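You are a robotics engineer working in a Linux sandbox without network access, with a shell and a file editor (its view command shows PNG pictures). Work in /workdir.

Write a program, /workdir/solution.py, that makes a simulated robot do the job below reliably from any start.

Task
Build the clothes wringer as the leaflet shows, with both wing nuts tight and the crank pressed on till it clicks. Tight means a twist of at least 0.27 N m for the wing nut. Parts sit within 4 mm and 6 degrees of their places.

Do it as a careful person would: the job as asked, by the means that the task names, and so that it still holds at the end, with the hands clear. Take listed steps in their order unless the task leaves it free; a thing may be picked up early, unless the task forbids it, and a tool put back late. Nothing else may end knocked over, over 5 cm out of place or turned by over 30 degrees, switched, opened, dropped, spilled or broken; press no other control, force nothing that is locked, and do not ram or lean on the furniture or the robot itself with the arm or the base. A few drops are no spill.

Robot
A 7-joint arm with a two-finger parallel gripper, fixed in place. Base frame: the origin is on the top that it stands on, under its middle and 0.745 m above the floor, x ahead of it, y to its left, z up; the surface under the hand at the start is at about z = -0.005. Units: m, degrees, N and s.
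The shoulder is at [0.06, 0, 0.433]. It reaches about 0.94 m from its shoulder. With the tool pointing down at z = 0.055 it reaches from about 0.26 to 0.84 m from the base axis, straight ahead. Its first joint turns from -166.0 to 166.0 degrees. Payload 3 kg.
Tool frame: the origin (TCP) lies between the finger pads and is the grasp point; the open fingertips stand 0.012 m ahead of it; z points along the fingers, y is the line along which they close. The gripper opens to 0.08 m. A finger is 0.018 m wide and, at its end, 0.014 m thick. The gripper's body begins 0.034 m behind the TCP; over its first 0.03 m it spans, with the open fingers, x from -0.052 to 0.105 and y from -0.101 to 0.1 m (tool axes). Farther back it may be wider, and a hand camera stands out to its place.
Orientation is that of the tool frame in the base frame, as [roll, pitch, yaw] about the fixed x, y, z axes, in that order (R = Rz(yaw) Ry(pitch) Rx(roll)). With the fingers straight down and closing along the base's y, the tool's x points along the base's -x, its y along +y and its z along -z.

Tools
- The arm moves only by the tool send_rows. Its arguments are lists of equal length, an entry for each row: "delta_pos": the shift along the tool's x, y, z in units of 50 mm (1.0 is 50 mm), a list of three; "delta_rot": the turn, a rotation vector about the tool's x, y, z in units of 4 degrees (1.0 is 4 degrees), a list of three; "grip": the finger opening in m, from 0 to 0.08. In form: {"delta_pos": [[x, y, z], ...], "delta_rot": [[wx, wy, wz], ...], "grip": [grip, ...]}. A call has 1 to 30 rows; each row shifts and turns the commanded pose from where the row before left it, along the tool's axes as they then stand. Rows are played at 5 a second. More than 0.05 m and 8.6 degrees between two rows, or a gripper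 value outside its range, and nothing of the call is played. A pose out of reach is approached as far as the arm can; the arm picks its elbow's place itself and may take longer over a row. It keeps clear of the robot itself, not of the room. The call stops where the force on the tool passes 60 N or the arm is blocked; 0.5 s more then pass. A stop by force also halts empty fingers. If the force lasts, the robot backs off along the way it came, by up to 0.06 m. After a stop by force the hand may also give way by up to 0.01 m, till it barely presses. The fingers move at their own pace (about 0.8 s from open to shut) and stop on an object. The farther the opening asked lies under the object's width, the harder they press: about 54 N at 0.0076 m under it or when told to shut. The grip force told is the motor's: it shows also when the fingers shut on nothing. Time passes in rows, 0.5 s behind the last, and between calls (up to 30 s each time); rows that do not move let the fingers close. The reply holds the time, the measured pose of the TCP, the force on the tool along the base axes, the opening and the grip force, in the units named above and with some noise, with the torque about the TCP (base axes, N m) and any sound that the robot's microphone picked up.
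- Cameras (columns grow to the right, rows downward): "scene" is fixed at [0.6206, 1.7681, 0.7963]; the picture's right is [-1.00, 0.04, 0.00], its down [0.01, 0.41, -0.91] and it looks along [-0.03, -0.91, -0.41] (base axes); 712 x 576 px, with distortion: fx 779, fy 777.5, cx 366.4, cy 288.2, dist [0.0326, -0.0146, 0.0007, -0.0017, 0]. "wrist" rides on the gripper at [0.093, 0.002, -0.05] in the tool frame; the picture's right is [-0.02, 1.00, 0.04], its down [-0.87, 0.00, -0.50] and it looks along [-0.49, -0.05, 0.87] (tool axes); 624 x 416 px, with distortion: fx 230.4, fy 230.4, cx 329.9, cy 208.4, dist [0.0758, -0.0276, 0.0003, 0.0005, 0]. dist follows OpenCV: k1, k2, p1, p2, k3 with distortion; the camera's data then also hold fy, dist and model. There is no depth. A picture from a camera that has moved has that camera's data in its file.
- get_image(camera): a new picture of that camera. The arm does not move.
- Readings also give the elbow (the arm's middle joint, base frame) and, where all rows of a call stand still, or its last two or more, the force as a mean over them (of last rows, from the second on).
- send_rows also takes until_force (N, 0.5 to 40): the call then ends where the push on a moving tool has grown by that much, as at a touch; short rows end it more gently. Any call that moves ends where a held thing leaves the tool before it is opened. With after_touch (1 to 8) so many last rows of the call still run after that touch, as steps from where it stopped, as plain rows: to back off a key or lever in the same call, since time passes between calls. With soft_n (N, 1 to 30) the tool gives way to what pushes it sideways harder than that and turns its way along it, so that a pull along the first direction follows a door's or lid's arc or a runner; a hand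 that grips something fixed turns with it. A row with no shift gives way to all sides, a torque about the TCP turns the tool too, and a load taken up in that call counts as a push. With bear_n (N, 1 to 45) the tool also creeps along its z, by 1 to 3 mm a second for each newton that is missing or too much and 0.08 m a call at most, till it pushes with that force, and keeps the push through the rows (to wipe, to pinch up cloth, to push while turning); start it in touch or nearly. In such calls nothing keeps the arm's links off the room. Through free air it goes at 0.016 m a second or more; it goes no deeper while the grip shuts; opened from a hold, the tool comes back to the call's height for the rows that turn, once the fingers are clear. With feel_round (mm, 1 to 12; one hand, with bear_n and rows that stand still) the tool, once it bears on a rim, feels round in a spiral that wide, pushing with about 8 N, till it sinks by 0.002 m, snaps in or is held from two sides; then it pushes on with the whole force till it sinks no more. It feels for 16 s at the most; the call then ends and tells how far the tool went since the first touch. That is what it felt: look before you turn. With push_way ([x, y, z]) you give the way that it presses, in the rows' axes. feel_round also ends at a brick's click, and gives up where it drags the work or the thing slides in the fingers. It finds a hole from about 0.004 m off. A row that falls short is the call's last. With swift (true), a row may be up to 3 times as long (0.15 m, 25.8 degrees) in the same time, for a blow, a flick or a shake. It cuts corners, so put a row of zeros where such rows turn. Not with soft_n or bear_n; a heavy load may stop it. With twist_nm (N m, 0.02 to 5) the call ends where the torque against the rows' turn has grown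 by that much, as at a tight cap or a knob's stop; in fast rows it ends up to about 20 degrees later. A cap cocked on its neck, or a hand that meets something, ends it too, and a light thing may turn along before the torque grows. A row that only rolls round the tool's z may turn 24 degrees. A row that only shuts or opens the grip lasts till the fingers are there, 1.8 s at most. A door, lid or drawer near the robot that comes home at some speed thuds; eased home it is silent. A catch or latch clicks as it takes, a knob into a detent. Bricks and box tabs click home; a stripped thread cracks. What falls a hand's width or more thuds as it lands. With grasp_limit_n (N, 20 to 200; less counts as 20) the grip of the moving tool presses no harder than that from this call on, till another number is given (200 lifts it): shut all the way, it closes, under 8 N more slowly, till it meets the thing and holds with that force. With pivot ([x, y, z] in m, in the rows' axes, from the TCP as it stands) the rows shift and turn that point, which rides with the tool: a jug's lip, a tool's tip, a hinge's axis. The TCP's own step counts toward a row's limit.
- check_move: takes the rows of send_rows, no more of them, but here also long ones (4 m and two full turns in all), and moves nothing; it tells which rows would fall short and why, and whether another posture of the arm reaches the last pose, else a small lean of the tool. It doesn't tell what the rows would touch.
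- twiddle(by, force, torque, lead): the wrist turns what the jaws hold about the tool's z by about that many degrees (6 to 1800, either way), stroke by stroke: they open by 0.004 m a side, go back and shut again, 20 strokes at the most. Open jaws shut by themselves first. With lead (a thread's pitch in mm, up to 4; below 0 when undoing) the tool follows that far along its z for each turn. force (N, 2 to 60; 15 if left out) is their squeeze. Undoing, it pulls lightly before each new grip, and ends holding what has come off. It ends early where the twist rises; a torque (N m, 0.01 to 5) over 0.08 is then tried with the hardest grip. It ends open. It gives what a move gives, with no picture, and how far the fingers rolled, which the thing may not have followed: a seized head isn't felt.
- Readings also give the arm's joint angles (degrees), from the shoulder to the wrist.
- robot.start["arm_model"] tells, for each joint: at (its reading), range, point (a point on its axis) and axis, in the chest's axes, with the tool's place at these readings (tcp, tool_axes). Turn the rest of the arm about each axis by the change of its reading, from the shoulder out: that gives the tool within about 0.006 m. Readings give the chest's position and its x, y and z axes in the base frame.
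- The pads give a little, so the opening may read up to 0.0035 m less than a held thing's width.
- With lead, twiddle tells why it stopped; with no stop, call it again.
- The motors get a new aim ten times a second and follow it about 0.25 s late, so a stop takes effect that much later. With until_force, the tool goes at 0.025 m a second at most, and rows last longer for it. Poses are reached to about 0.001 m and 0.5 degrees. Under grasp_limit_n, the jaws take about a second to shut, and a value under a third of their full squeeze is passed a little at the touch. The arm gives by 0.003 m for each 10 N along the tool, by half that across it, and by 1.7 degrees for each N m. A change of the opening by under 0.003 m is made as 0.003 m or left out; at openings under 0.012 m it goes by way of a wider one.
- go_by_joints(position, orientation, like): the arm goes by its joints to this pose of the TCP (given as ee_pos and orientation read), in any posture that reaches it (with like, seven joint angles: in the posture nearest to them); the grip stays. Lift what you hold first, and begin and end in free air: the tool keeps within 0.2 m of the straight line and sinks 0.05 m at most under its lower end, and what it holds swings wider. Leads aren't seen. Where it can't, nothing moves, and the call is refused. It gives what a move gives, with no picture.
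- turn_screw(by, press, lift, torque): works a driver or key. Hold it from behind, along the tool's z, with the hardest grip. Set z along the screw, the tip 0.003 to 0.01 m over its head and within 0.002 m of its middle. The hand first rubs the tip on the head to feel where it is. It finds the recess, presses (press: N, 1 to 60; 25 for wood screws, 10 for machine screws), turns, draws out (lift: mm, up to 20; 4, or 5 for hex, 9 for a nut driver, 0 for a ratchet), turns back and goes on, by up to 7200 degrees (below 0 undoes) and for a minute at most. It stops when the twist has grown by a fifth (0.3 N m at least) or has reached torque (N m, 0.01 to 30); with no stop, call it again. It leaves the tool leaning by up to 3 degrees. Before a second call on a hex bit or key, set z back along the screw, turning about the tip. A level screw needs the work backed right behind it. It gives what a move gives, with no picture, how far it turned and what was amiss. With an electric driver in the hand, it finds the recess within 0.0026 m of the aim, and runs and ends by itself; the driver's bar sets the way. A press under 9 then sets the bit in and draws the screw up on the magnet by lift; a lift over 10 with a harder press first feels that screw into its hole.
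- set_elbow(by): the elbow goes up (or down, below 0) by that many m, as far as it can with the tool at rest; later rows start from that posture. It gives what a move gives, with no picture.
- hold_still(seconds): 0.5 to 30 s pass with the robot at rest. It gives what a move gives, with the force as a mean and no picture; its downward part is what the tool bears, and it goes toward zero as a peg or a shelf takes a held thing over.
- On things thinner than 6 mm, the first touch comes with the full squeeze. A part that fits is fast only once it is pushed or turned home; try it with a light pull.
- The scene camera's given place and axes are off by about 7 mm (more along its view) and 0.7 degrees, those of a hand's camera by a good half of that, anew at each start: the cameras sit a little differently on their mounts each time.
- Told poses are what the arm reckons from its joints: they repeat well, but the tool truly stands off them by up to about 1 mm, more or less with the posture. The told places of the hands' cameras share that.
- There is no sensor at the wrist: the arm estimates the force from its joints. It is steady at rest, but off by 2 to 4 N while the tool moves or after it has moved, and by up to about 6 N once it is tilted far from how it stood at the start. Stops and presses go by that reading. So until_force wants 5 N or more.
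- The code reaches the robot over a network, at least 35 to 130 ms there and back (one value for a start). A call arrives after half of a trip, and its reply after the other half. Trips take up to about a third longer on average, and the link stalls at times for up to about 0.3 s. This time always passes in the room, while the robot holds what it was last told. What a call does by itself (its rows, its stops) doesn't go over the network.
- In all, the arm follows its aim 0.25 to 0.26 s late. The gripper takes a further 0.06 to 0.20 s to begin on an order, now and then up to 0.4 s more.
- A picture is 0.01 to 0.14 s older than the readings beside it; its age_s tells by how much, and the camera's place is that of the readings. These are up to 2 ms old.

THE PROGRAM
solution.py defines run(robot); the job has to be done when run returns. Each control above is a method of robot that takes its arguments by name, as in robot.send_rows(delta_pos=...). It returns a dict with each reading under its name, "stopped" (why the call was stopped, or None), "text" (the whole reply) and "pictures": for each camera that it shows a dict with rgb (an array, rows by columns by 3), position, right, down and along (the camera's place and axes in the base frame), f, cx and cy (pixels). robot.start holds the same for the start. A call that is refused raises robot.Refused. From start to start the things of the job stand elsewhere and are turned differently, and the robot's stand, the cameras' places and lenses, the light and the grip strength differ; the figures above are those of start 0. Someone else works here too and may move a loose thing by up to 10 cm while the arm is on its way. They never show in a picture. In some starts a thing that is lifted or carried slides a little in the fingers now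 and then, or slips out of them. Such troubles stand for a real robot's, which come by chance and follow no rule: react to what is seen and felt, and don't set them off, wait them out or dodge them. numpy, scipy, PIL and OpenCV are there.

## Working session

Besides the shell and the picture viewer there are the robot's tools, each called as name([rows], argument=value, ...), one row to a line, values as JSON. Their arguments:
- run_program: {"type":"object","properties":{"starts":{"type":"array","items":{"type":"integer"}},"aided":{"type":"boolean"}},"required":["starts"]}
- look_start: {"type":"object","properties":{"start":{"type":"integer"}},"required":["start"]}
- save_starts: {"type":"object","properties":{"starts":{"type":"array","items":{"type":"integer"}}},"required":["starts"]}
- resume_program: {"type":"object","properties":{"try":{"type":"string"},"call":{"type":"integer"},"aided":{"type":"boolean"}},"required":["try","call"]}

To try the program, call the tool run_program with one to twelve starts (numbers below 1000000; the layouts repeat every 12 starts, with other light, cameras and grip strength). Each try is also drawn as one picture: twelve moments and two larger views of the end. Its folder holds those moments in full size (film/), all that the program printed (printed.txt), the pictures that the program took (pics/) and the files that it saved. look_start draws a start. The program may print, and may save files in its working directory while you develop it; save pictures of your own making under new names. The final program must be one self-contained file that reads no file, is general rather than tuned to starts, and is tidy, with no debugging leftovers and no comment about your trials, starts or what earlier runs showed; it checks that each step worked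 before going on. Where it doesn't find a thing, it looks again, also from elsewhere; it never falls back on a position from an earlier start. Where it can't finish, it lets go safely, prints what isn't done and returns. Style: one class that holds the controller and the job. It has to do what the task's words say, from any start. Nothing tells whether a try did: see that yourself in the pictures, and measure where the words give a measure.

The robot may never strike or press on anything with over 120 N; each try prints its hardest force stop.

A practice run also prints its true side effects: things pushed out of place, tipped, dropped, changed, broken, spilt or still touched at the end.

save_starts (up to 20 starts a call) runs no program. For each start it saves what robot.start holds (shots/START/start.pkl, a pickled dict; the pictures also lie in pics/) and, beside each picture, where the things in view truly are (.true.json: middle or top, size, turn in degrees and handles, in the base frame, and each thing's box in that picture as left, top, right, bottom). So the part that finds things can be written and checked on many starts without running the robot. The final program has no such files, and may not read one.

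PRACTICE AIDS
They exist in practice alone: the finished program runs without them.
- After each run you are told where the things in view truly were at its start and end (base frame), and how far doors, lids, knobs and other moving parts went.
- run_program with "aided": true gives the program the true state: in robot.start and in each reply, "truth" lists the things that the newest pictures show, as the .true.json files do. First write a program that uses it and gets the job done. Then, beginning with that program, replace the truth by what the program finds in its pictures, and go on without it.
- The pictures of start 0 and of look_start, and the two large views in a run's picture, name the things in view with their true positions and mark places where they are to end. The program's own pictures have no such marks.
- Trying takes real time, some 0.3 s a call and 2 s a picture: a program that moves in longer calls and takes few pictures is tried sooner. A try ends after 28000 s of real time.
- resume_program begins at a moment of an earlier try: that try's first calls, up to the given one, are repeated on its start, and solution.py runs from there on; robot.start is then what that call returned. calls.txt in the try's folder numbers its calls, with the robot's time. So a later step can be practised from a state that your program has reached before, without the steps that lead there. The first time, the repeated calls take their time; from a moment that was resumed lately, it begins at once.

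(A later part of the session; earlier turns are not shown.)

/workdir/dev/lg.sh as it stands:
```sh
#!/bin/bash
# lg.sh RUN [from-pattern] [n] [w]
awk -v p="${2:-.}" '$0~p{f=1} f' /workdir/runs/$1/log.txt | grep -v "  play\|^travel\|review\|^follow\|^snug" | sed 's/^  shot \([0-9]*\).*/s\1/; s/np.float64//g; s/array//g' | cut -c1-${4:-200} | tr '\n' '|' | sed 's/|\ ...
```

```bash
cd /workdir && cat src/g_plan.py src/h_act.py
```

```text
    # ------------------------------------------------------------ planning

    def hand(self, T, opening):
        """The palm and both fingers as (solid, pose) pairs."""
        out = shift(EY * opening / 2)
        return [(self.palm, T), (self.finger, T @ out), (self.finger, T @ np.diag([-1, -1, 1, 1]) @ out)]

    def obstacles(self, but=None):
        return self.fixed + self.scenery(but)[1:]

    def strain(self, T):
        """How awkward tool poses are for the arm; infinite where they can't be taken."""
        arm, lean = self.posture(T), np.degrees(np.arccos(np.clip(-T[..., 2, 2], -1, 1)))
        cost = (lean / 60 + 3 * ramp(np.abs(arm.roll), 130, 180) ** 2 + 6 * ramp(arm.bend, 25, -25) ** 2
                + 2 * arm.aside ** 2 + 2 * ramp(arm.spare, 0.04, 0.005) ** 2 + 3 * ramp(arm.spare, 0.39, 0.425))
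        return np.where((lean < 72) & (arm.spare > 0.005) & (arm.spare < 0.425) & (arm.bend > -25), cost, np.inf)

    def crowding(self, T, opening, things):
        """How tight the hand stands among things; infinite where it touches them."""
        arm, cost = self.posture(T), 0.0
        wrist = (self.wrist, shift(arm.wrist) @ swing(EZ, arm.axis))
        pairs = [(wrist, thing) for thing in things] + [((self.body, T), self.keep_out)]
        if any(gap(*pair, FREE_AIR) < FREE_AIR for pair in pairs):
            return np.inf
        for piece, least, ample in zip(self.hand(T, opening), (2.5, 0.4, 0.4), (10, 4, 4)):
            for thing in things:
                room = gap(piece, thing, ample * MM) / MM
                if room < least:
                    return np.inf
                on_floor = piece[0] is self.finger and (thing is self.table or thing is self.board)
                cost += (0.1 if on_floor else 1.2) * ((ample - room) / (ample - least)) ** 2
        return cost

    def room(self, T):
        """How far the hand and what it holds keep from everything at tool pose T, up to the width of free air."""
        moving = self.hand(T, max(self.grip, self.opening))
        moving += [(self.held.kind.solid, T @ self.hold)] if self.held else []
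        things = self.obstacles(self.held) + [self.keep_out]
        return min(gap(piece, thing, FREE_AIR) for thing in things for piece in moving)

    def way_out(self, T):
        """The nearest pose in free air that the tool reaches from T in a straight line, or None."""
        least = min(self.room(T) - 0.5 * MM, 2 * MM)
        ahead, front = self.frame[:3, 0], -self.frame[:3, 1]
        for way in (unit(backward(T) + outward(T)), backward(T), -T[:3, 2], unit(front + EZ / 3), unit(ahead + EZ / 3),
                    unit(EZ / 3 - front)):
            for length in np.arange(0, 0.17, 0.005):
                room = self.room(P := shift(way * length) @ T)
                if room < least:
                    break
                over = (raised(P, up) for up in np.arange(0.015, 0.21 - P[2, 3], 0.015))
                if room >= FREE_AIR and all(self.room(Q) > 6 * MM for Q in over):
                    return P
        return None

    def route(self, start, end):
        """Poses that lead from one pose in free air to another: up as far as needed, across, and down."""
        ends = [[T] + [raised(T, z - T[2, 3]) for z in HEIGHTS if z > T[2, 3] + 0.01] for T in (start, end)]
        lowest = self.floors[1] + min(0.1, norm((end - start)[:2, 3]))
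        ways = sorted(([a, b] for a in ends[0] for b in ends[1] if min(a[2, 3], b[2, 3]) > lowest),
                      key=lambda way: way[0][2, 3] + way[1][2, 3])
        for by_front in (False, True):
            for way in ways:
                if by_front:
                    heading = np.mean([self.lean_and_heading(T)[1] for T in way])
                    front = shift(np.r_[self.spot(170, -140, 0)[:2, 3], max(T[2, 3] for T in way)])
                    way.insert(1, front @ turn(EZ, heading) @ turn(EY, 180))
                poses = [T for a, b in zip(way, way[1:]) for T in self.between(a, b, 0.02, 10)]
                arm = self.posture(np.array(poses))
                if arm.spare.min() > 0.002 and arm.bend.min() > min(0, arm.bend[0] - 5, arm.bend[-1] - 5) and all(
                        self.room(T) > FREE_AIR - MM for first in (2, 0, 3, 1) for T in poses[first::4]):
                    return way
        return None

    def travel(self, goal):
        """Goes to a tool pose, over and around things and feeling its way in; tells whether the tool arrived."""
        start, end = self.way_out(self.aim), self.way_out(goal)
        if start is None:
            log("NO WAY OUT")  # DEV
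            self.feel(raised(self.tool, max(0, self.frame[2, 3] + 0.25 - self.tool[2, 3])), 10)
            start = self.aim
        way = None if end is None else self.route(start, end)
        log("travel", apply(inverse(self.frame), goal[:3, 3]) / MM, way and [int(T[2, 3] / MM) for T in way], end is None)  # DEV
        if way is None:
            return False
        way = [start] + way + [end]
        way = [b for a, b in zip([self.aim] + way, way) if not np.allclose(a, b)] or [end]
        return self.move(*way, rest=1) and (np.allclose(end, goal) or self.feel(goal, 10) < 3 * MM)

    def seat_goals(self, seat):
        """Where a part may be let go for a seat: in it, or a little above, from where it slides home."""
        return [Record(T=about(raised(T, drop * MM)[:3, 3], turn(self.frame[:3, 0], tilt)) @ raised(T, drop * MM),
                       seat=seat, drop=drop * MM, tilt=tilt, cost=drop / 6 + tilt / 8)
                for T in lookalikes(seat.kind, seat.T) for drop in seat.drops for tilt in seat.tilts]

    def berths(self, part, things):
        """Poses in which a part can rest on free places of the board."""
        kind, s = part.kind, part.kind.solid
        points = np.array([self.spot(x, y, BOARD_TOP)[:3, 3]
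                           for x in range(-340, 380, 20) for y in range(-180, 60, 20)])
        room = np.min([distance(other, apply(inverse(P), points + EZ * 5 * MM)) for other, P in things[2:]], axis=0)
        beside = distance(self.stand[0], apply(inverse(self.frame), points))
        costs = (4 * ramp(room, 0.08, 0) ** 2 + 2 * ramp(beside, 0.13, 0.05)
                 + np.linalg.norm(points - part.T[:3, 3], axis=1) + 6 * np.abs(np.linalg.norm(points, axis=1) - 0.6))
        rests = [(T, period) for down, period in kind.rests
                 if (size := np.ptp(apply(T := resting(s, down), s.corners), axis=0)).min() > 0.2 * size[2]]
        chosen, found = [], []
        for k in np.argsort(costs):
            if len(chosen) < 3 + 3 * kind.large and all(norm(points[k] - points[other]) > 0.07 for other in chosen):
                chosen.append(k)
                poses = [shift(points[k]) @ turn(EZ, a) @ T for T, period in rests for a in range(0, period, 30)]
                found += [(costs[k] + 3 * (T[2, 2] < 0.9), T) for T in poses
                          if all(gap((s, T), thing, 0.01) >= 0.01 for thing in things[2:])]
        if kind.name == "shelf":
            found += [(0.0, T) for T in (self.spot(*SHELF_REST) @ at_mm(x, 0, 0) for x in (0, 20, -20))
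                      if all(gap((s, T), thing, 0.005) >= 0.005 for thing in things[4:])]
        return found

    def berth_goals(self, kind, T, cost):
        """Where a part may be let go to rest at T: there, or tipped so little that it settles there."""
        s, goals = kind.solid, []
        if kind.large:
            tilts = [(EX, 62)] + [(EY, 72), (EY, 80)] * (kind.name == "pan") if len(kind.rests) > 1 else []
        else:
            axes = [EY] if kind.tube else [EY, EX]
            tilts = [(axis, tilt) for tilt in ((8,) if s.half[2] > 0.02 else (9, 18)) for axis in axes]
        for P in lookalikes(kind, T):
            goals += [Record(T=raised(P, up * MM), rest=T, seat=None, drop=up * MM, cost=cost + up) for up in (0, 3)]
            for tipped in [P @ turn(axis, side * tilt) for axis, tilt in tilts for side in SIDES if T[2, 2] > 0.99]:
                corner = s.corners[apply(tipped, s.corners)[:, 2].argmin()]
                goals.append(Record(T=shift(apply(P, corner) - apply(tipped, corner)) @ tipped, rest=T, seat=None,
                                    drop=0.0, cost=cost + min(turn_between(P, tipped) / 8, 3)))
        return goals

    def appraise(self, grasp, option, things):
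        """What the tightness of taking or letting go a part by a grasp adds to the cost; notes the best opening."""
        T = option.T @ (grasp.H if hasattr(option, "seat") else grasp.G)
        alike = [P for P in self.shunned if norm((T - P)[:3, 3]) < 0.03 and abs(T[:3, 1] @ P[:3, 1]) > 0.95]
        same = sum(norm((T - P)[:3, 3]) < 0.01 and turn_between(T, P) < 18 for P in alike)
        shut = self.crowding(T, grasp.width, things) + len(alike) + (0, 4, np.inf)[min(2, same)]
        if shut == np.inf or hasattr(option, "seat"):
            return shut if shut == np.inf else (shut + self.crowding(T, grasp.width + LET_GO, things)) / 2
        cost, option.opening = min((extra + self.crowding(T, grasp.width + more, things), grasp.width + more)
                                   for more, extra in ((12 * MM, 0), (6 * MM, 0.5)))
        return shut + cost

    def plan(self, part, goals, things, berths=()):
        """The first move on the cheapest way to bring a part to one of the goals, if need be by way of berths.

        Places and grasps are the nodes of a graph; its edges are checked for room only once they lie on the best path.
        """
        kind, grasps = part.kind, part.kind.grasps
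        if self.held:
            grasps = [Record(G=inverse(self.hold), H=inverse(self.hold), width=self.opening, cost=0, fits=True)]
        takes = [[Record(T=P, cost=5) for P in lookalikes(kind, T)] for T in [part.T] + [T for _, T in berths]] + [[]]
        puts = [[]] + [self.berth_goals(kind, T, cost) for cost, T in berths] + [goals]
        end, edges = len(puts) - 1, {}
        for place in range(end + 1):
            for options, way in ((takes[place], 1), (puts[place], -1)):
                holds = np.array([grasp.G if way > 0 else grasp.H for grasp in grasps])
                tools = np.array([option.T for option in options]).reshape(-1, 1, 4, 4) @ holds
                lowest = (tools[..., 2, :3] @ self.palm.corners.T).min(-1) + tools[..., 2, 3]
                costs = np.where(lowest > self.floors[int(0 < place < end)] + 2 * MM, self.strain(tools), np.inf)
                suited = [grasp.fits or not (place == end and goals[0].seat) for grasp in grasps]
                for k, g in np.argwhere((costs < np.inf) & suited):
                    cost = costs[k, g] + options[k].cost + (grasps[g].cost if way > 0 else 0.1)
                    edges.setdefault((place, end + 1 + g)[::way], []).append([cost, False, options[k]])
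        if self.held:
            edges[0, end + 1] = [[1, True, Record(T=None, opening=None)]]
        weights = np.zeros((end + 1 + len(grasps),) * 2)
        for edge, options in edges.items():
            options.sort(key=lambda option: option[0])
            weights[edge] = options[0][0]
        weights = csr_matrix(weights)
        while True:
            costs, before = dijkstra(weights, indices=0, return_predecessors=True)
            if costs[end] == np.inf:
                return None
            nodes = [end]
            while nodes[0]:
                nodes.insert(0, before[nodes[0]])
            path = list(zip(nodes, nodes[1:]))
            edge = next((edge for edge in path[:1] + path[:0:-1] if not edges[edge][0][1]), None)
            if edge is None:
                take, put = (edges[edge][0][2] for edge in path[:2])
                return Record(part=part, cost=costs[end], grasp=grasps[nodes[1] - end - 1], T=take.T,
                              moves=len(path) // 2,  # DEV
                              opening=take.opening, goal=put)
            cost, _, option = edges[edge][0]
            option = Record(**vars(option))
            edges[edge][0] = [cost + self.appraise(grasps[max(edge) - end - 1], option, things), True, option]
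            edges[edge].sort(key=lambda option: option[0])
            weights[edge] = edges[edge][0][0]

    def plan_step(self, seat):
        """The best next move for a seat, with any of the loose parts of its kind that have been seen."""
        goals, plans = self.seat_goals(seat), []
        for roundabout in (False, True):
            for part in self.loose(seat.kind):
                things = self.obstacles(part)
                plans.append(self.plan(part, goals, things, self.berths(part, things) if roundabout else ()))
            best = min(filter(None, plans), key=lambda plan: plan.cost, default=None)
            if best and best.cost < 20:
                break
        return best

    def plan_aside(self, part):
        """The best move that brings a part to another, free place."""
        things = self.obstacles(part)
        goals = [goal for cost, T in self.berths(part, things) if part is self.held or norm((T - part.T)[:2, 3]) > 0.05
                 for goal in self.berth_goals(part.kind, T, cost)]
        if part is self.held and part.kind.large:
            goals.append(Record(T=part.T, rest=part.T, seat=None, drop=0.0, cost=0.0))
        return self.plan(part, goals, things) if goals else None

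    def plan_pinch(self, part):
        """A move that gets a small part out of a spot or a lie in which none of its grasps has room.

        If it can be, the part is laid in the nearest of its rests. A washer on its edge is tipped, to fall flat.
        """
        if part.kind.large:
            return None
        s, things, best = part.kind.solid, self.obstacles(part), None
        downs = [(0, nearest_rest(part.kind, part.T) @ part.T[:3, :3]), (5, -part.T[2, :3])]
        if part.kind.name == "washer" and abs(part.T[2, 2]) < 0.2:
            downs = [(0, unit(0.32 * EZ - part.T[2, :3]))]
        places = np.unique([apply(T, s.middle)[:2].round(4) for _, T in self.berths(part, things)], axis=0)
        goals = [Record(T=(T := shift(np.r_[place, self.floors[1]]) @ turn(EZ, a) @ resting(s, down)),
                        rest=T, seat=None, drop=0.0, cost=cost)
                 for place in places if norm(place - part.T[:2, 3]) > 0.03
                 for a in range(0, 360, 45) for cost, down in downs]
        poses = np.array([goal.T for goal in goals]).reshape(-1, 4, 4)
        for grasp in pinches(s, part.T):
            take, cost = Record(T=part.T), grasp.cost + self.strain(part.T @ grasp.G)
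            bound = best.cost if best else np.inf
            if cost < bound and (cost := cost + self.appraise(grasp, take, things)) < bound:
                costs = cost + self.strain(poses @ grasp.G) + [goal.cost for goal in goals]
                best = next((Record(part=part, cost=costs[k], grasp=grasp, goal=goals[k], **vars(take))
                             for k in np.argsort(costs)
                             if costs[k] < bound and self.appraise(grasp, goals[k], things) < 3), best)
< truncated lines 242-462 >
...ps if self.strain(T) < 9 and self.room(T) >= FREE_AIR), None)
            if stop is None or not self.travel(stop):
                break
        return not self.askew and self.travel(goal)

    def deliver(self, goal, firm):
        """Brings the held part to the goal or, failing that, to a free place; gives the goal that it has reached."""
        part, kind = self.held, self.held.kind
        for attempt in range(7):
            out = goal.T[:3, 2] if goal.seat and kind.name == "crank" else EZ
            over, hold = 14 * MM + (goal.seat.entry - goal.drop if goal.seat else 0), self.hold
            poised = shift(out * over) @ goal.T @ inverse(hold)
            stop = poised if self.in_plain_view(poised) else self.way_out(poised)
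            arrived = stop is not None and not self.askew and self.carry(stop) and not self.askew
            steady = arrived and (not firm or self.check_hold())
            if steady and stop is not poised:
                arrived = steady = self.feel(poised, 10) < 3 * MM and not self.askew
            if steady:
                if not goal.seat:
                    self.lower(raised(goal.T, -MM) @ inverse(hold), EZ)
                if (not goal.seat or self.insert(goal, out)) and not self.askew:
                    return goal
            if not self.held or self.askew and not goal.seat:
                break
            slid = hold is not self.hold
            if not slid and not self.askew:
                self.shunned.append(goal.T @ inverse(hold))
            again = attempt < 4 and not self.askew and (not arrived or slid and not (goal.seat and kind.name == "bar"))
            goals = again and (self.seat_goals(goal.seat) if goal.seat else self.berth_goals(kind, goal.rest, 0))
            plan = goals and self.plan(part, goals, self.obstacles(part)) or self.plan_aside(part)
            log("REPLAN", arrived, slid, plan and bool(plan.goal.seat))  # DEV
            if not plan:
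                break
            goal = plan.goal
        if self.held:
            self.set_down([] if goal.seat else [goal.T])
        return None

    def set_down(self, places=()):
        """Sets the held part down by touch, at one of the poses or else where it was taken from."""
        part = self.held
        for T in [raised(P @ inverse(self.hold), up) for P in [*places, part.T] for up in (0.04, 0.08)]:
            if not self.held or self.travel(T):
                break
        self.lower(raised(self.tool, self.floors[0] - self.tool[2, 3]), EZ)
        if self.held:
            self.let_go()
            self.lose_fallen(part)

    def let_go(self, tilted=False):
        """Opens the fingers a little and draws them off; a tilted part gets a tap on its high edge, lest it wedge."""
        self.held.T, self.held = self.tool @ self.hold, None
        self.set_grip(self.opening + LET_GO + MM)
        here, downhill = self.tool, -9 * np.sign(self.tool[2, 1])
        for y, z in ((0, -10), (downhill, -10), (downhill, 0), (downhill, -10)) if tilted else ():
            self.feel(here @ at_mm(0, y, z), 8)
        away = self.way_out(self.aim)
        self.steer(self.aim @ at_mm(0, 0, -35) if away is None else away, step=0.006)

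    def press_on(self, seat):
        """Pushes the held crank along its shaft until it clicks, then draws the rollers back to the middle."""
        def short():
            return (self.tool @ self.hold - seat.T)[:3, 3] @ out

        def clicked():
            return "snap" in self.heard or "click" in self.heard

        out, pushes = seat.T[:3, 2], []
        while self.held and len(pushes) < 30 and short() > -8 * MM and not (pushes and pushes[-1] - min(pushes) > 14):
            last, stride = clicked(), out * max(MM, short() / 2)
            self.play([shift(-stride * k / 4) @ self.aim for k in (1, 2, 3, 4, 4, 4)])
            pushes.append(self.reply["ft_force"] @ out)
            log("press", last, short() / MM, pushes[-1])  # DEV
            if last:
                break
        for _ in range(2):
            self.steer(shift(-out * short()) @ self.tool, step=MM)
        return clicked()

    def see_seated(self, part, seat, views):
        """The support and pose of a part that was let go on its way into a seat."""
        kind, s, others = part.kind, part.kind.solid, self.scenery(part)
        goal = min(lookalikes(kind, seat.T), key=lambda T: turn_between(T, part.T))
        if kind.name in ("nut", "crank"):
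            starts = [goal @ turn(EZ, a) for a in range(0, 180 if kind.name == "nut" else 360, 6)]
            shifts = np.arange(-9, 9, 0.5)[:, None] * MM * goal[:3, 2]
        else:
            starts = [goal, pose(part.T[:3, :3], goal[:3, 3])]
            shifts = np.arange(-MM, seat.entry + 3 * MM, MM / 2)[:, None] * EZ
        rough = sorted((best_shift(s, T, views, shifts, 1, others, 100) for T in starts), key=lambda f: -f[0])
        fits = [refine(s, T, views, (2, 1.3, 0.9, 0.6), others, (goal, (0.5, 0.5, 1, 1, 1, 3)))
                for T in [goal] + [T for _, T in rough[:2]]]
        scores = [support(s, T, views, others) for T in fits]
        best = 0 if scores[0] > 0.85 * max(scores) and len(starts) == 2 else int(np.argmax(scores))
        log("seen", kind.name, len(views), np.round(scores, 2).tolist(), (fits[best] - goal)[:3, 3] @ self.frame[:3, :3] / MM, round(turn_between(unspun(kind, fits[best], goal), goal), 1), "merit", round(self.merit(kind, fits[best], views, others), 2), "seat", true_error(self, kind, goal))  # DEV
        show(self, views, kind, fits[best])  # DEV
        return scores[best], fits[best]

    def check_seat(self, part, seat):
        """Looks whether a part sits in its seat, and notes where it is."""
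        views = [self.picture()]
        if self.pushed_frame(views) is not None:
            self.follow_frame()
        for least, more in ((0.33, 2), (SEEN, 0)):
            score, T = self.see_seated(part, seat, views)
            off = norm(apply(T, part.kind.solid.middle * EZ) - apply(seat.T, part.kind.solid.middle * EZ))
            if score > least and off < 3.7 * MM and abs(T[:3, 2] @ seat.T[:3, 2]) > np.cos(np.radians(6)):
                part.T, part.seat = T if part.kind.name in ("nut", "crank") else seat.T, seat
                return True
            if more:
                views += self.look_round(seat.T[:3, 3], 60, more)
        log("NOT SEATED")  # DEV
        part.T = T
        if score < 0.3:
            self.lose(part)
        return False

    def fell_home(self, part, seat):
        """Whether a part that was lost at a seat has dropped into it rather than beside it."""
        lost_there = part.T is None and part.near is not None and norm(part.near[:2] - seat.T[:2, 3]) < 0.045
        if not lost_there or part.kind.name == "crank":
            return False
        self.hunt()
        if part.T is not None:
            return False
        part.T = seat.T
        return self.check_seat(part, seat)

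    def drag(self, part):
        """Draws a part that can't be grasped where it lies to a better place; tells whether that could be tried."""
        plan = self.plan_drag(part)
        log("DRAG", part.kind.name, plan and plan[1] / MM)  # DEV
        if not plan:
            return False
        on, way = plan
        self.grip = 0.0
        if not self.travel(raised(on, 0.012)):
            return False
        self.steer(raised(on, -5 * MM), step=MM, until_force=6)
        pressed = raised(self.aim, -6 * MM)
        self.play([pressed] * 3)
        self.play(self.between(pressed, shift(way) @ pressed, 0.004, 3), until_force=25)
        self.steer(raised(self.tool, 0.03), step=0.008)
        self.lose_fallen(part)
        return True

    def carry_out(self, plan):
        """Makes a planned move; tells whether it has filled a seat."""
        log("plan", plan.part.kind.name, describe(self, plan))  # DEV
        goal = self.inspect(plan) and self.take(plan) and self.deliver(plan.goal, plan.grasp.firm)
        if not goal:
            return False
        fast = not (goal.seat and plan.part.kind.name == "crank") or self.press_on(goal.seat)
        if self.held is None:
            return False
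        self.let_go(bool(goal.seat and goal.tilt))
        if not goal.seat:
            plan.part.T = goal.rest
            if not plan.grasp.firm:
                self.shunned.append(goal.T @ plan.grasp.H)
            if plan.goal.seat and plan.goal.seat.missed:
                self.follow_frame()
        return bool(goal.seat) and fast and self.check_seat(plan.part, goal.seat)

    # ------------------------------------------------------------ the wing nuts

    def snug(self, idle):
        """Turns on in small steps to learn whether a nut has come home, and tightens it if so.

        The torque readings are coarse, so the last few are averaged and their mean on the free thread is taken off.
        """
        twists = []
        for _ in range(40):
            self.play([self.aim @ turn(EZ, 1.5)] * 3)
            twists.append(self.reply["moment"][2] - np.mean(idle))
            log("snug", round((np.degrees(rotvec(inverse(self.tool) @ self.aim)[2])) / 1.7, 2), round(twists[-1], 2), self.joints[6], self.opening)  # DEV
            if len(twists) > 1 and min(twists[-2:]) > 1.5 * TIGHT or sum(twists[-4:]) / 4 > TIGHT:
                return True
            if len(twists) > 9 and np.mean(twists[-6:]) < TIGHT / 5:
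                break
        return False

    def tighten(self, part):
        """Runs a wing nut down its stud in half turns until it is tight; tells whether it is."""
        seat, pitch = part.seat, 1.5 * self.scale * MM
        home = self.frame[2, 3] + (POST_TOP + BAR_THICK + 3) * self.scale * MM
        wide, hub = 46 * self.scale * MM, part.kind.grasps[0].G
        upright = pose(swing(part.T[:3, 2], EZ)[:3, :3] @ part.T[:3, :3], np.r_[seat.T[:2, 3], max(part.T[2, 3], home)])
        at = min((T @ hub for T in lookalikes(part.kind, upright)), key=lambda T: abs(self.posture(T).roll + 45))
        self.grip = wide
        if not (self.travel(raised(at, 0.03)) and self.steer(raised(at, 0.01)) and self.steer(at, until_force=12)):
            return False
        tight, sweep, idle = False, 90 - self.posture(at).roll, [0.05] * 4
        for _ in range(22):
            self.set_grip(0, grasp_limit_n=200)
            count = int(np.ceil(sweep / (15 if at[2, 3] - hub[2, 3] > home + 2 * pitch else 6)))
            sink = min(pitch * sweep / 360, at[2, 3] - hub[2, 3] - home)
            shares = np.arange(1, count + 1) / count
            turned = self.play([raised(self.aim, -sink * u) @ turn(EZ, sweep * u) for u in shares], twist_nm=0.45)
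            log("stroke", _, turned, round((self.tool[2, 3] - hub[2, 3] - home) / MM, 1), 0, self.reply["moment"], self.reply["ft_force"], self.joints[6], self.opening)  # DEV
            if turned and self.reply["moment"][2] < 0.35:
                idle.append(self.reply["moment"][2])
            else:
                tight = self.snug(idle)
            self.aim = self.tool
            self.set_grip(wide)
            if tight:
                break
            here = pose(swing(self.tool[:3, 2], -EZ)[:3, :3] @ self.tool[:3, :3], at[:3, 3] - EZ * sink)
            back = 180 * (self.posture(here).roll > 30)
            at = here @ turn(EZ, -back)
            self.play([here @ turn(EZ, -back * k / 8) for k in range(9)])
            self.steer(at)
            sweep = 90 - self.posture(at).roll
        self.steer(raised(self.tool, 0.035), step=0.008)
        views = [self.picture()]
        if self.pushed_frame(views) is not None:
            self.follow_frame()
        part.T = self.see_seated(part, seat, views)[1]
        log("TIGHT", tight, (part.T[2, 3] - home) / MM)  # DEV
        return tight and part.T[2, 3] < home + 2 * MM and "crack" not in self.heard

    # ------------------------------------------------------------ the job

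    def make_way(self, seat):
        """Moves aside the loose parts that filling a seat would hem in."""
        for part in self.parts:
            if part.kind is not seat.kind and not part.seat and part.T is not None:
                things = self.obstacles(part)
                if (gap((part.kind.solid, part.T), self.stand, 0.1) < 0.1
                        and not self.within_reach(part.kind, part.T, things + [(seat.kind.solid, seat.T)])
                        and (plan := self.plan_aside(part))):
                    self.carry_out(plan)

    def fit(self, seat):
        """Does one step of the leaflet; tells whether it worked."""
        self.make_way(seat)
        stuck = 0
        for _ in range(24):
            self.hunt(seat.kind)
            plan, self.heard = self.plan_step(seat), ""
            if not plan:
                for part in self.loose(seat.kind):
                    if not part.confirmed:
                        self.examine(part)
                plan = self.plan_next(seat)
            if plan and (self.carry_out(plan) or plan.part.kind is seat.kind and self.fell_home(plan.part, seat)):
                return seat.kind.name != "nut" or self.tighten(plan.part) or self.tighten(plan.part)
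            if not plan:
                log("NO PLAN", seat.kind.name)  # DEV
                stuck += 1
                if stuck > 5:
                    break
                for part in self.loose(seat.kind):
                    if not self.drag(part):
                        self.lose(part)
        return False

    def survey(self):
        """Finds the frame and the parts of the kit; tells whether the frame was found."""
        views = next(filter(None, map(self.find_frame, range(6))), None)
        if views:
            self.steps = self.seats()
            self.parts = [Record(kind=kind, T=None, seat=None, near=None, felt=False, confirmed=False)
                          for kind in self.kinds.values() for _ in range(kind.count)]
            for kind in self.kinds.values():
                self.search(kind, views)
        return bool(views)

    def withdraw(self):
        """Lets go of what is held and takes the hand clear of the work."""
        if self.held:
            self.set_down()
        if self.site is not None:
            self.travel(self.stance(220, -100, 320, 250))

    def build(self):
        """Does the leaflet's steps in their order, as far as they work."""
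        if self.survey():
            for seat in self.steps:
                seat.done = self.fit(seat)
                if not seat.done:
                    break

    def report(self):
        """Prints how far the job has come."""
        left = [seat.kind.name for seat in self.steps if not seat.done]
        if not self.steps:
            print("Not done: the wringer's frame wasn't found, so nothing is fitted.")
        elif left:
            print("Not done: still to be fitted are", ", ".join(left))
        else:
            print("The wringer is built: both wing nuts are tight and the crank has clicked on.")
```

```bash
cd /workdir; sed -n 240,305p src/g_plan.py; sed -n 1,160p src/h_act.py
```

```text
                             for k in np.argsort(costs)
                             if costs[k] < bound and self.appraise(grasp, goals[k], things) < 3), best)
        return best

    def plan_clearing(self, part):
        """A move that takes away a loose neighbour of a part, the nearest that can be taken."""
        near = [(gap((part.kind.solid, part.T), (other.kind.solid, other.T), 0.05), k)
                for k, other in enumerate(self.parts) if other is not part and not other.seat and other.T is not None]
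        return next(filter(None, (self.plan_aside(self.parts[k]) for room, k in sorted(near) if room < 0.05)), None)

    def within_reach(self, kind, T, things):
        """Whether any grasp of a part at pose T has room among the things."""
        return any(self.strain(P @ grasp.G) < 6 and self.appraise(grasp, Record(T=P), things) < np.inf
                   for P in lookalikes(kind, T) for grasp in kind.grasps)

    def plan_drag(self, part):
        """Where the shut fingertips can bear on a part that can't be grasped, and a way to draw it that frees it."""
        def clear(way):
            return all(gap((s, shift(way * u + EZ * 3 * MM) @ part.T), thing, MM) > 0
                       for u in (0.3, 0.6, 1) for thing in things)

        def drawback(way):
            return abs(norm(middle + way) - 0.6) - self.within_reach(part.kind, shift(way) @ part.T, things)

        s, things = part.kind.solid, self.obstacles(part)
        points, middle = apply(part.T, s.points), apply(part.T, s.middle)
        ways = (turn(EZ, a)[:3, 0] * length for length in (0.06, 0.03) for a in range(0, 360, 30))
        ways = sorted(filter(clear, ways), key=drawback)
        spots = (points + unit(middle - points) * 8 * MM)[::len(points) // 60 + 1]
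        spots[:, 2] = [points[np.linalg.norm((points - spot)[:, :2], axis=1) < 0.02, 2].max() for spot in spots]
        tools = np.array([shift(spot + EZ * 9 * MM * np.sin(np.radians(abs(lean))))
                          @ turn(EZ, heading) @ turn(EY, 180 + lean) @ at_mm(0, 0, -12)
                          for spot in spots for heading in range(0, 360, 30) for lean in (0, 20, -20, 40, -40)])
        costs = self.strain(tools) + 4 * np.linalg.norm(tools[:, :2, 3] - middle[:2], axis=1) / s.radius
        best = [tools[k] for k in np.argsort(costs)[:200] if costs[k] < np.inf]
        return next(((T, way) for way in ways[:6] for T in best
                     if all(self.strain(P) + self.crowding(P, 0, things) < np.inf for P in (T, shift(way) @ T))), None)

    def plan_next(self, seat):
        """The next move toward filling a seat, or None."""
        others = (way(part) for way in (self.plan_aside, self.plan_pinch, self.plan_clearing)
                  for part in self.loose(seat.kind))
        return self.plan_step(seat) or next(filter(None, others), None)

    def seats(self):
        """The leaflet's steps: each part's place, how far above it the part meets its guides, and how to let go."""
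        def seat(name, T, entry, drops=(0,), tilts=(0,)):
            return Record(kind=self.kinds[name], T=T, entry=entry * self.scale * MM, drops=drops, tilts=tilts,
                          done=False, missed=False)

        axle, along = SILL_TOP + 12.6 + SHAFT_RADIUS, turn(EY, 90)
        block, washer = SILL_TOP + 61.6, POST_TOP + BAR_THICK
        ends, studs = [(s * POST_X, 0) for s in SIDES], [(s * POST_X, -s * STUD_Y) for s in SIDES]
        return ([seat("pan", self.spot(0, 0, 10.2), 5.5)]
                + [seat("fork", self.spot(*xy, SILL_TOP), POST_TOP - SILL_TOP, range(0, 40, 3)) for xy in ends]
                + [seat("drive roller", self.spot(0, 0, axle) @ along, block - axle + SHAFT_RADIUS),
                   seat("top roller", self.spot(0, 0, axle + 2 * ROLLER_RADIUS) @ along, 10)]
                + [seat("block", self.spot(*xy, block), POST_TOP - block, range(0, 30, 2)) for xy in ends]
                + [seat("spring", self.spot(*xy, block + 14.3), 9.5, (0, 1.5, 3)) for xy in ends]
                + [seat("bar", self.spot(0, 0, POST_TOP), STUD_TOP - POST_TOP)]
                + [seat("washer", self.spot(*xy, washer), STUD_TOP - washer, (1, 3, 5, 7)) for xy in studs]
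                + [seat("nut", self.spot(*xy, STUD_TOP - 7.2), 7.2) for xy in studs]
                + [seat("shelf", self.spot(0, PIN_Y, PIN_FOOT), PIN_TOP - PIN_FOOT, (21,), range(14, 30, 2))]
                + [seat("guide", self.spot(s * PIN_X, PIN_Y, PIN_FOOT + 8.4), PIN_TOP - PIN_FOOT - 8.4, (0, 2, 4, 6))
                   for s in SIDES]
                + [seat("crank", self.spot(DRIVE_END - 17, 0, axle) @ along, 19)])

    # ------------------------------------------------------------ taking and setting down

    def inspect(self, plan):
        """Looks at a part from close by on the way to its grasp; tells whether the plan still holds."""
        part, s = plan.part, plan.part.kind.solid
        at = plan.T @ plan.grasp.G
        top = apply(part.T, s.corners)[:, 2].max()
        hover = backed(at, top - at[2, 3] + 32 * MM)
        upright = pose(swing(at[:3, 2], -EZ)[:3, :3] @ at[:3, :3], np.r_[at[:2, 3], top + 55 * MM])
        first = [raised(T, up * MM) @ at_mm(-back, 0, 0) for up in (0, 30, 70, 110) for back in (60, 30)
                 for T in (upright, raised(hover, 20 * MM))]
        self.grip = min(plan.opening, 0.08)
        first = next((T for T in first if self.strain(T) < 9 and self.room(T) >= FREE_AIR), raised(hover, 0.05))
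        views = [self.picture() for T in (first, hover) if self.travel(T)]
        arrived = norm((self.tool - hover)[:3, 3]) < 6 * MM and turn_between(self.tool, hover) < 3
        if not arrived:
            self.shunned.append(at)
        if not views:
            return False
        self.review(views, part)
        if not self.confirm(part, plan.T, views):
            return False
        still = norm((part.T - plan.T)[:3, 3]) < 6 * MM and turn_between(part.T, plan.T) < 10
        plan.T = part.T
        at, things = plan.T @ plan.grasp.G, self.obstacles(part)
        return (arrived and still and not any(other.T is None and other.near is not None for other in self.parts)
                and min(gap(piece, thing, MM) for piece in self.hand(at, self.grip) for thing in things) > -MM)

    def onto_batten(self, part):
        """How far aside to grasp a washer that overhangs its batten, so that the first pad pushes it on and not off."""
        points = apply(self.site, self.rests[0].points) - part.T[:3, 3]
        under, across = points[np.linalg.norm(points, axis=1) < 0.03], self.site[:3, 0]
        perched = len(under) and part.T[2, 3] > self.floors[2] - 2 * MM and abs(part.T[2, 2]) > 0.9
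        if part.kind.name != "washer" or not perched:
            return np.eye(4)
        return shift(across * np.clip(under.mean(0) @ across, -2.5 * MM, 2.5 * MM))

    def take(self, plan):
        """Grasps a part from over it and lifts it; tells whether it is in the hand."""
        part, grasp, start = plan.part, plan.grasp, self.tool
        part.confirmed = False
        at, gentle = self.onto_batten(part) @ plan.T @ grasp.G, part.kind.name in ("pan", "washer") or not grasp.firm
        self.steer(backed(at, self.tool[2, 3] - at[2, 3] - 12 * MM), step=0.008, rest=0)
        for height in (14, 3) if outward(at).any() else (3,):
            self.feel(backed(at, height * MM), 9)
        left = self.feel(at, 9)
        if left < 2.5 * MM:
            if grasp.grounded:
                self.steer(raised(at, -7 * MM), step=MM / 2, until_force=5)
            self.set_grip(0, grasp_limit_n=30 if gentle else 200)
            slip = inverse(self.tool) @ plan.T @ grasp.G
            log("took", part.kind.name, "width", round(grasp.width / MM, 1), self.opening / MM, slip[:3, 3] / MM, self.reply["grip_force"])  # DEV
            pinched = not grasp.firm and self.opening > min(6 * MM, *part.kind.solid.half)
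            if pinched or abs(self.opening - grasp.width) < 4.5 * MM:
                self.held, self.width, self.askew, part.felt = part, self.opening, False, False
                self.hold = pose(rotation(rotvec(slip) * EY), slip[:3, 3] * [1, 0, 1]) @ inverse(grasp.H)
                self.steer(raised(self.tool, 0.015 if outward(at).any() else 0.025), step=0.008, rest=0)
                return self.held is not None
            part.felt, part.kind.rests = self.opening > MM, part.kind.falls
            self.set_grip(plan.opening)
        log("TAKE FAILED")  # DEV
        self.shunned.append(at)
        self.steer(start, step=0.01)
        self.examine(part)
        return False

    def check_hold(self):
        """Looks at the part in the hand; tells whether it still sits as it did. A spring is too slight to be judged so.

        That it has slid down must fit the picture clearly better than that it hasn't, and a slide aside better again.
        """
        kind, s = self.held.kind, self.held.kind.solid
        if kind.name == "spring" or not self.in_plain_view(self.tool):
            return True
        view = self.picture()
        view.free = ~view.blind
        others, was = self.hand(view.tool, self.opening)[1:] + self.scenery(self.held), view.tool @ self.hold
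        axes, to_beat, found = swing(view.tool[:3, 2], -backward(view.tool)) @ view.tool, 0.2, was
        pitches = np.arange(-9, 10) * (1.5 if kind.large else 5)
        scores = []  # DEV
        for down, aside, slide in ((0, 0, 0.1), (8, 1, 2), (6, 9, 2))[:2 + (kind.name == "guide")]:
            shifts = np.array([axes[:3, :3] @ [x, 0, z] for x in range(-aside, aside + 1) for z in range(down + 1)])
            starts = [view.tool @ about(3 * MM * EZ, turn(EY, a)) @ self.hold for a in (pitches if down else [0])]
            rough = sorted((best_shift(s, T, [view], shifts * MM, 2, others, 100) for T in starts), key=lambda f: -f[0])
            slack = (axes, (0.1, 0.1, slide, 0.3, 4 * slide, 0.3))
            fits = [refine(s, T, [view], (4, 3, 2, 1.3, 0.9, 0.6), others, slack)
                    for T in [was] + [T for _, T in rough[:4]]]
            score, T = max(((support(s, T, [view], others), T) for T in fits), key=lambda f: f[0])
            scores.append(score)  # DEV
            if score > to_beat:
                to_beat, found = score + 0.11, unspun(kind, T, was)
        slid = np.linalg.norm(apply(found, s.corners) - apply(was, s.corners), axis=1).max()
        log("hold", kind.name, round(slid / MM, 1), (inverse(view.tool) @ found - self.hold)[:3, 3] / MM, np.degrees(rotvec(inverse(view.tool) @ found @ inverse(self.hold))), np.round(scores, 2).tolist(), true_error(self, kind, was), true_error(self, kind, found))  # DEV
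        show(self, [view], kind, found)  # DEV
        if slid < max(1.5 * MM, 0.025 * s.radius):
            return True
        log("SLID")  # DEV
        self.hold = inverse(view.tool) @ found
        return False

    def in_plain_view(self, T):
        """Whether the camera would see the held part with the tool at T."""
        points = apply(T @ self.hold, self.held.kind.solid.points)
        return unblocked(Record(T=T @ self.mount), points, self.scenery(self.held)).mean() > 0.8

    def bite(self, goal):
        """How far past the rim of its guides a part has to sink to be surely in them; a tilted one binds early."""
        if goal.tilt:
            return MM / np.tan(np.radians(goal.tilt))
        return 3 * MM if goal.seat.kind.name == "spring" else 6 * MM

    def lower(self, end, out):
        """Moves the tool against a direction to a pose, or till the held part is stopped; gives the way left."""
        for force in (7, 9):
            arrived = not self.held or self.steer(end, step=0.003, until_force=force)
            if arrived or (self.tool - end)[:3, 3] @ out < 3 * MM:
                break
        return (self.tool - end)[:3, 3] @ out

    def insert(self, goal, out):
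        """Lowers the held part into its guides, trying to the sides if it meets their rim; tells whether it is in."""
        kind, depth, beyond = self.held.kind, goal.seat.entry - goal.drop, MM * (goal.drop == 0)
        rings = ((0, 1), (1.2, 6), (2.4, 10))[:2 + goal.seat.missed]
        asides = [swing(EZ, out)[:3, :3] @ turn(EZ, a)[:3, 0] * radius * MM for radius, count in rings
                  for a in np.arange(count) * 360 / count]
        end = goal.T @ inverse(self.hold)
        self.steer(shift(out * (depth + 7 * MM)) @ end)
        for aside in asides:
            self.steer(shift(out * (depth + 3 * MM) + aside) @ end)
            left = self.lower(shift(aside - out * beyond) @ end, out) - beyond
            if self.askew:
                return False
            log("left", round(left / MM, 1), "of", round(depth / MM, 1), aside @ self.frame[:3, :3] / MM, true_error(self, kind, self.tool @ self.hold))  # DEV
            inside = left < max(2.5 * MM, depth - self.bite(goal))
            steady = not (kind.large or not inside and not aside.any()) or self.check_hold()
            if inside and (steady or self.misfit(kind, self.tool @ self.hold, goal.T) < 5 * MM):
                return True
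            self.steer(shift(out * (depth + (3 if steady else 14) * MM - left)) @ self.tool)
            if not steady:
                return False
        goal.seat.missed = True
        return False

    def misfit(self, kind, T, goal):
        """How far a part at pose T is, at its worst point, from lying as it would at the goal."""
        corners = kind.solid.corners
        return min(np.linalg.norm(apply(unspun(kind, P, goal), corners) - apply(goal, corners), axis=1).max()
                   for P in lookalikes(kind, T))

    def carry(self, goal):
        """Takes the held part to a tool pose; a small one goes round the front of the frame rather than across it."""
        x, y, _ = apply(inverse(self.frame), np.linspace(self.tool[:3, 3], goal[:3, 3])).T
        across = np.mean((np.abs(x) < 0.14) & (y > -0.085) & (y < 0.06)) * np.hypot(np.ptp(x), np.ptp(y))
        for along in np.clip(x[[0, -1]], -0.18, 0.18) if across > 0.12 and not self.held.kind.large else ():
            stops = (pose(goal[:3, :3], np.r_[apply(self.frame, [along, -0.14, 0])[:2], z]) for z in HEIGHTS[2:])
            stop = next((T for T in stops if self.strain(T) < 9 and self.room(T) >= FREE_AIR), None)
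            if stop is None or not self.travel(stop):
                break
        return not self.askew and self.travel(goal)
```

```bash
cd /workdir && bash dev/lg.sh 047_start85 "CHECK 17 " 45 230
```

```text
== CHECK 17 call 269 real 1107 cpu 154 sim 567.1|s83|s84|s85
EXAMINE crank 3
inspect crank 0.73 (0.59, 0.77, 0.18) moved [-0.7 -0.7 -0. ] 1.7 TRUE[ 0.3 -0.5  0.9] tilt 90
plan crank moves 1 cost 12.8 at [176.2 -94.2   8.7] up [-0.  1. -0.] l20 h339 > l20 h259 drop 0 w16 G[35.9  7.5 45.7] |s86|s87
inspect crank 0.73 (0.56, 0.83, 0.16) moved [-0.  -0.1  0.1] 0.0 TRUE[ 0.3 -0.4  1. ] tilt 90
took crank width 16.2 14.7 [-0.5  0.2  0.2] 66.2|s88
hold crank 0.3 [-0.1 -0.1 -0.2] [-0.2 -0.1  0.1] [0.37, 0.38] TRUE[-0.9 -0.6  0.2] tilt 90 TRUE[-0.9 -0.6  0.2] tilt 90|s89|s90|s91
EXAMINE crank 3
inspect crank 0.7 (0.56, 0.74, 0.18) moved [0.2 0.4 0. ] 0.6 TRUE[-0.4 -0.8  0.9] tilt 90
plan crank moves 1 cost 13.9 at [282.4 -72.9   8.8] up [-0.  1. -0.] l0 h258 > l0 h79 drop 0 w16 G[35.9  8.  48.5] |s92|s93
inspect crank 0.78 (0.58, 0.93, 0.16) moved [ 0.3 -0.1  0. ] 0.4 TRUE[-0.8 -1.1  0.9] tilt 90
took crank width 16.2 14.3 [-0.4  0.1  0.5] 65.9|s94
hold crank 0.2 [ 0.  -0.  -0.1] [-0.3 -0.1  0.1] [0.37, 0.37] TRUE[-0.8  1.2 -0.3] tilt 90 TRUE[-0.8  1.2 -0.3] tilt 90|s95|s96|s97
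EXAMINE crank 3
inspect crank 0.72 (0.57, 0.76, 0.16) moved [ 1.4 -0.2 -0.1] 1.7 TRUE[-1.   0.3  0.8] tilt 90
plan crank moves 1 cost 12.7 at [259.4  -6.    8.8] up [-0.  1. -0.] l15 h260 > l15 h169 drop 0 w16 G[35.9  7.7 50.5] |s98|s99
inspect crank 0.77 (0.62, 0.79, 0.16) moved [0.3 0.1 0.1] 0.0 TRUE[-1.1 -0.   0.9] tilt 90
took crank width 16.2 14.7 [-0.1 -0.4  0.6] 66.2|s100
hold crank 1.0 [-0.1 -0.7 -0.5] [ 1.   0.5 -0.9] [0.55, 0.54] TRUE[-0.  -1.1  0.5] tilt 90 TRUE[ 0.1 -1.   0.5] tilt 90|s101|s102|s103
EXAMINE crank 3
inspect crank 0.75 (0.58, 0.78, 0.12) moved [-0.4 -0.2 -0.2] 0.0 TRUE[ 0.  -0.7  0.7] tilt 90
plan crank moves 1 cost 12.7 at [305.1 -27.4   8.7] up [-0.  1. -0.] l15 h169 > l15 h289 drop 0 w16 G[35.9  7.7 50.5] |s104|s105
inspect crank 0.79 (0.62, 0.86, 0.16) moved [-0.3 -0.3  0.2] 0.8 TRUE[ 0.1 -0.8  0.9] tilt 90
took crank width 16.2 14.7 [-1.1  0.3  0.7] 65.8|s106
hold crank 0.7 [-0.2 -0.4 -0.3] [ 0.6  0.3 -0.6] [0.55, 0.55] TRUE[-0.6  0.9  0.9] tilt 90 TRUE[-0.7  0.9  0.9] tilt 90|s107|s108|s109
EXAMINE crank 3
inspect crank 0.74 (0.58, 0.8, 0.14) moved [ 0.7 -0.  -0.2] 0.1 TRUE[-1.3  0.4  0.7] tilt 90
plan crank moves 1 cost 12.5 at [244.6 -15.5   8.7] up [-0.  1. -0.] l15 h289 > l15 h199 drop 0 w16 G[35.9  7.7 50.5] |s110|s111
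inspect crank 0.73 (0.6, 0.78, 0.25) moved [-0.  -0.   0.3] 0.2 TRUE[-1.2  0.6  1. ] tilt 90
took crank width 16.2 14.7 [-0.4 -0.2  0. ] 66.8|s112
hold crank 0.7 [-0.1 -0.3 -0.4] [ 0.7  0.4 -0.5] [0.57, 0.57] TRUE[ 0.  -0.8  0.7] tilt 90 TRUE[ 0.1 -0.9  0.7] tilt 90|s113|s114|s115
EXAMINE crank 3
inspect crank 0.75 (0.58, 0.79, 0.11) moved [ 0.4 -0.5 -0.3] 0.2 TRUE[-0.2 -0.4  0.6] tilt 90
plan crank moves 1 cost 13.9 at [294.4 -12.4   8.6] up [-0.  1. -0.] l15 h199 > l15 h319 drop 0 w16 G[35.9  7.7 50.5] |s116|s117
inspect crank 0.82 (0.63, 0.85, 0.13) moved [-0.  -0.2  0.2] 0.7 TRUE[ 0.  -0.5  0.9] tilt 90
took crank width 16.2 14.7 [ 0.3 -0.3  0.4] 65.6|s118
hold crank 1.2 [-0.4 -0.7 -0.7] [ 0.9  0.5 -0.9] [0.5, 0.48] TRUE[-1.6  0.5 -0.1] tilt 90 TRUE[-1.5  0.2 -0. ] tilt 90|s119|s120|s121
EXAMINE crank 3
inspect crank 0.76 (0.58, 0.82, 0.13) moved [ 0.9  0.3 -0.1] 0.7 TRUE[-1.2  0.5  0.8] tilt 90
plan crank moves 1 cost 13.2 at [236.3 -32.2   8.7] up [-0.  1. -0.] l15 h319 > l15 h199 drop 0 w16 G[35.9  7.7 50.5] |s122|s123
inspect crank 0.74 (0.59, 0.93, 0.36) moved [0.3 0.2 0.1] 0.5 TRUE[-1.2  0.4  0.9] tilt 90
took crank width 16.2 14.7 [ 0.7  0.2 -0.7] 66.1|s124
hold crank 1.2 [-0.4 -0.5 -0.8] [ 0.8  0.8 -0.8] [0.56, 0.57] TRUE[ 1.2 -0.2  0.9] tilt 90 TRUE[ 0.9 -0.3  0.9] tilt 90|s125|s126|s127
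EXAMINE crank 3
inspect crank 0.76 (0.59, 0.79, 0.11) moved [ 1.1 -0.6 -0.2] 0.5 TRUE[ 0.3 -0.3  0.7] tilt 90
```

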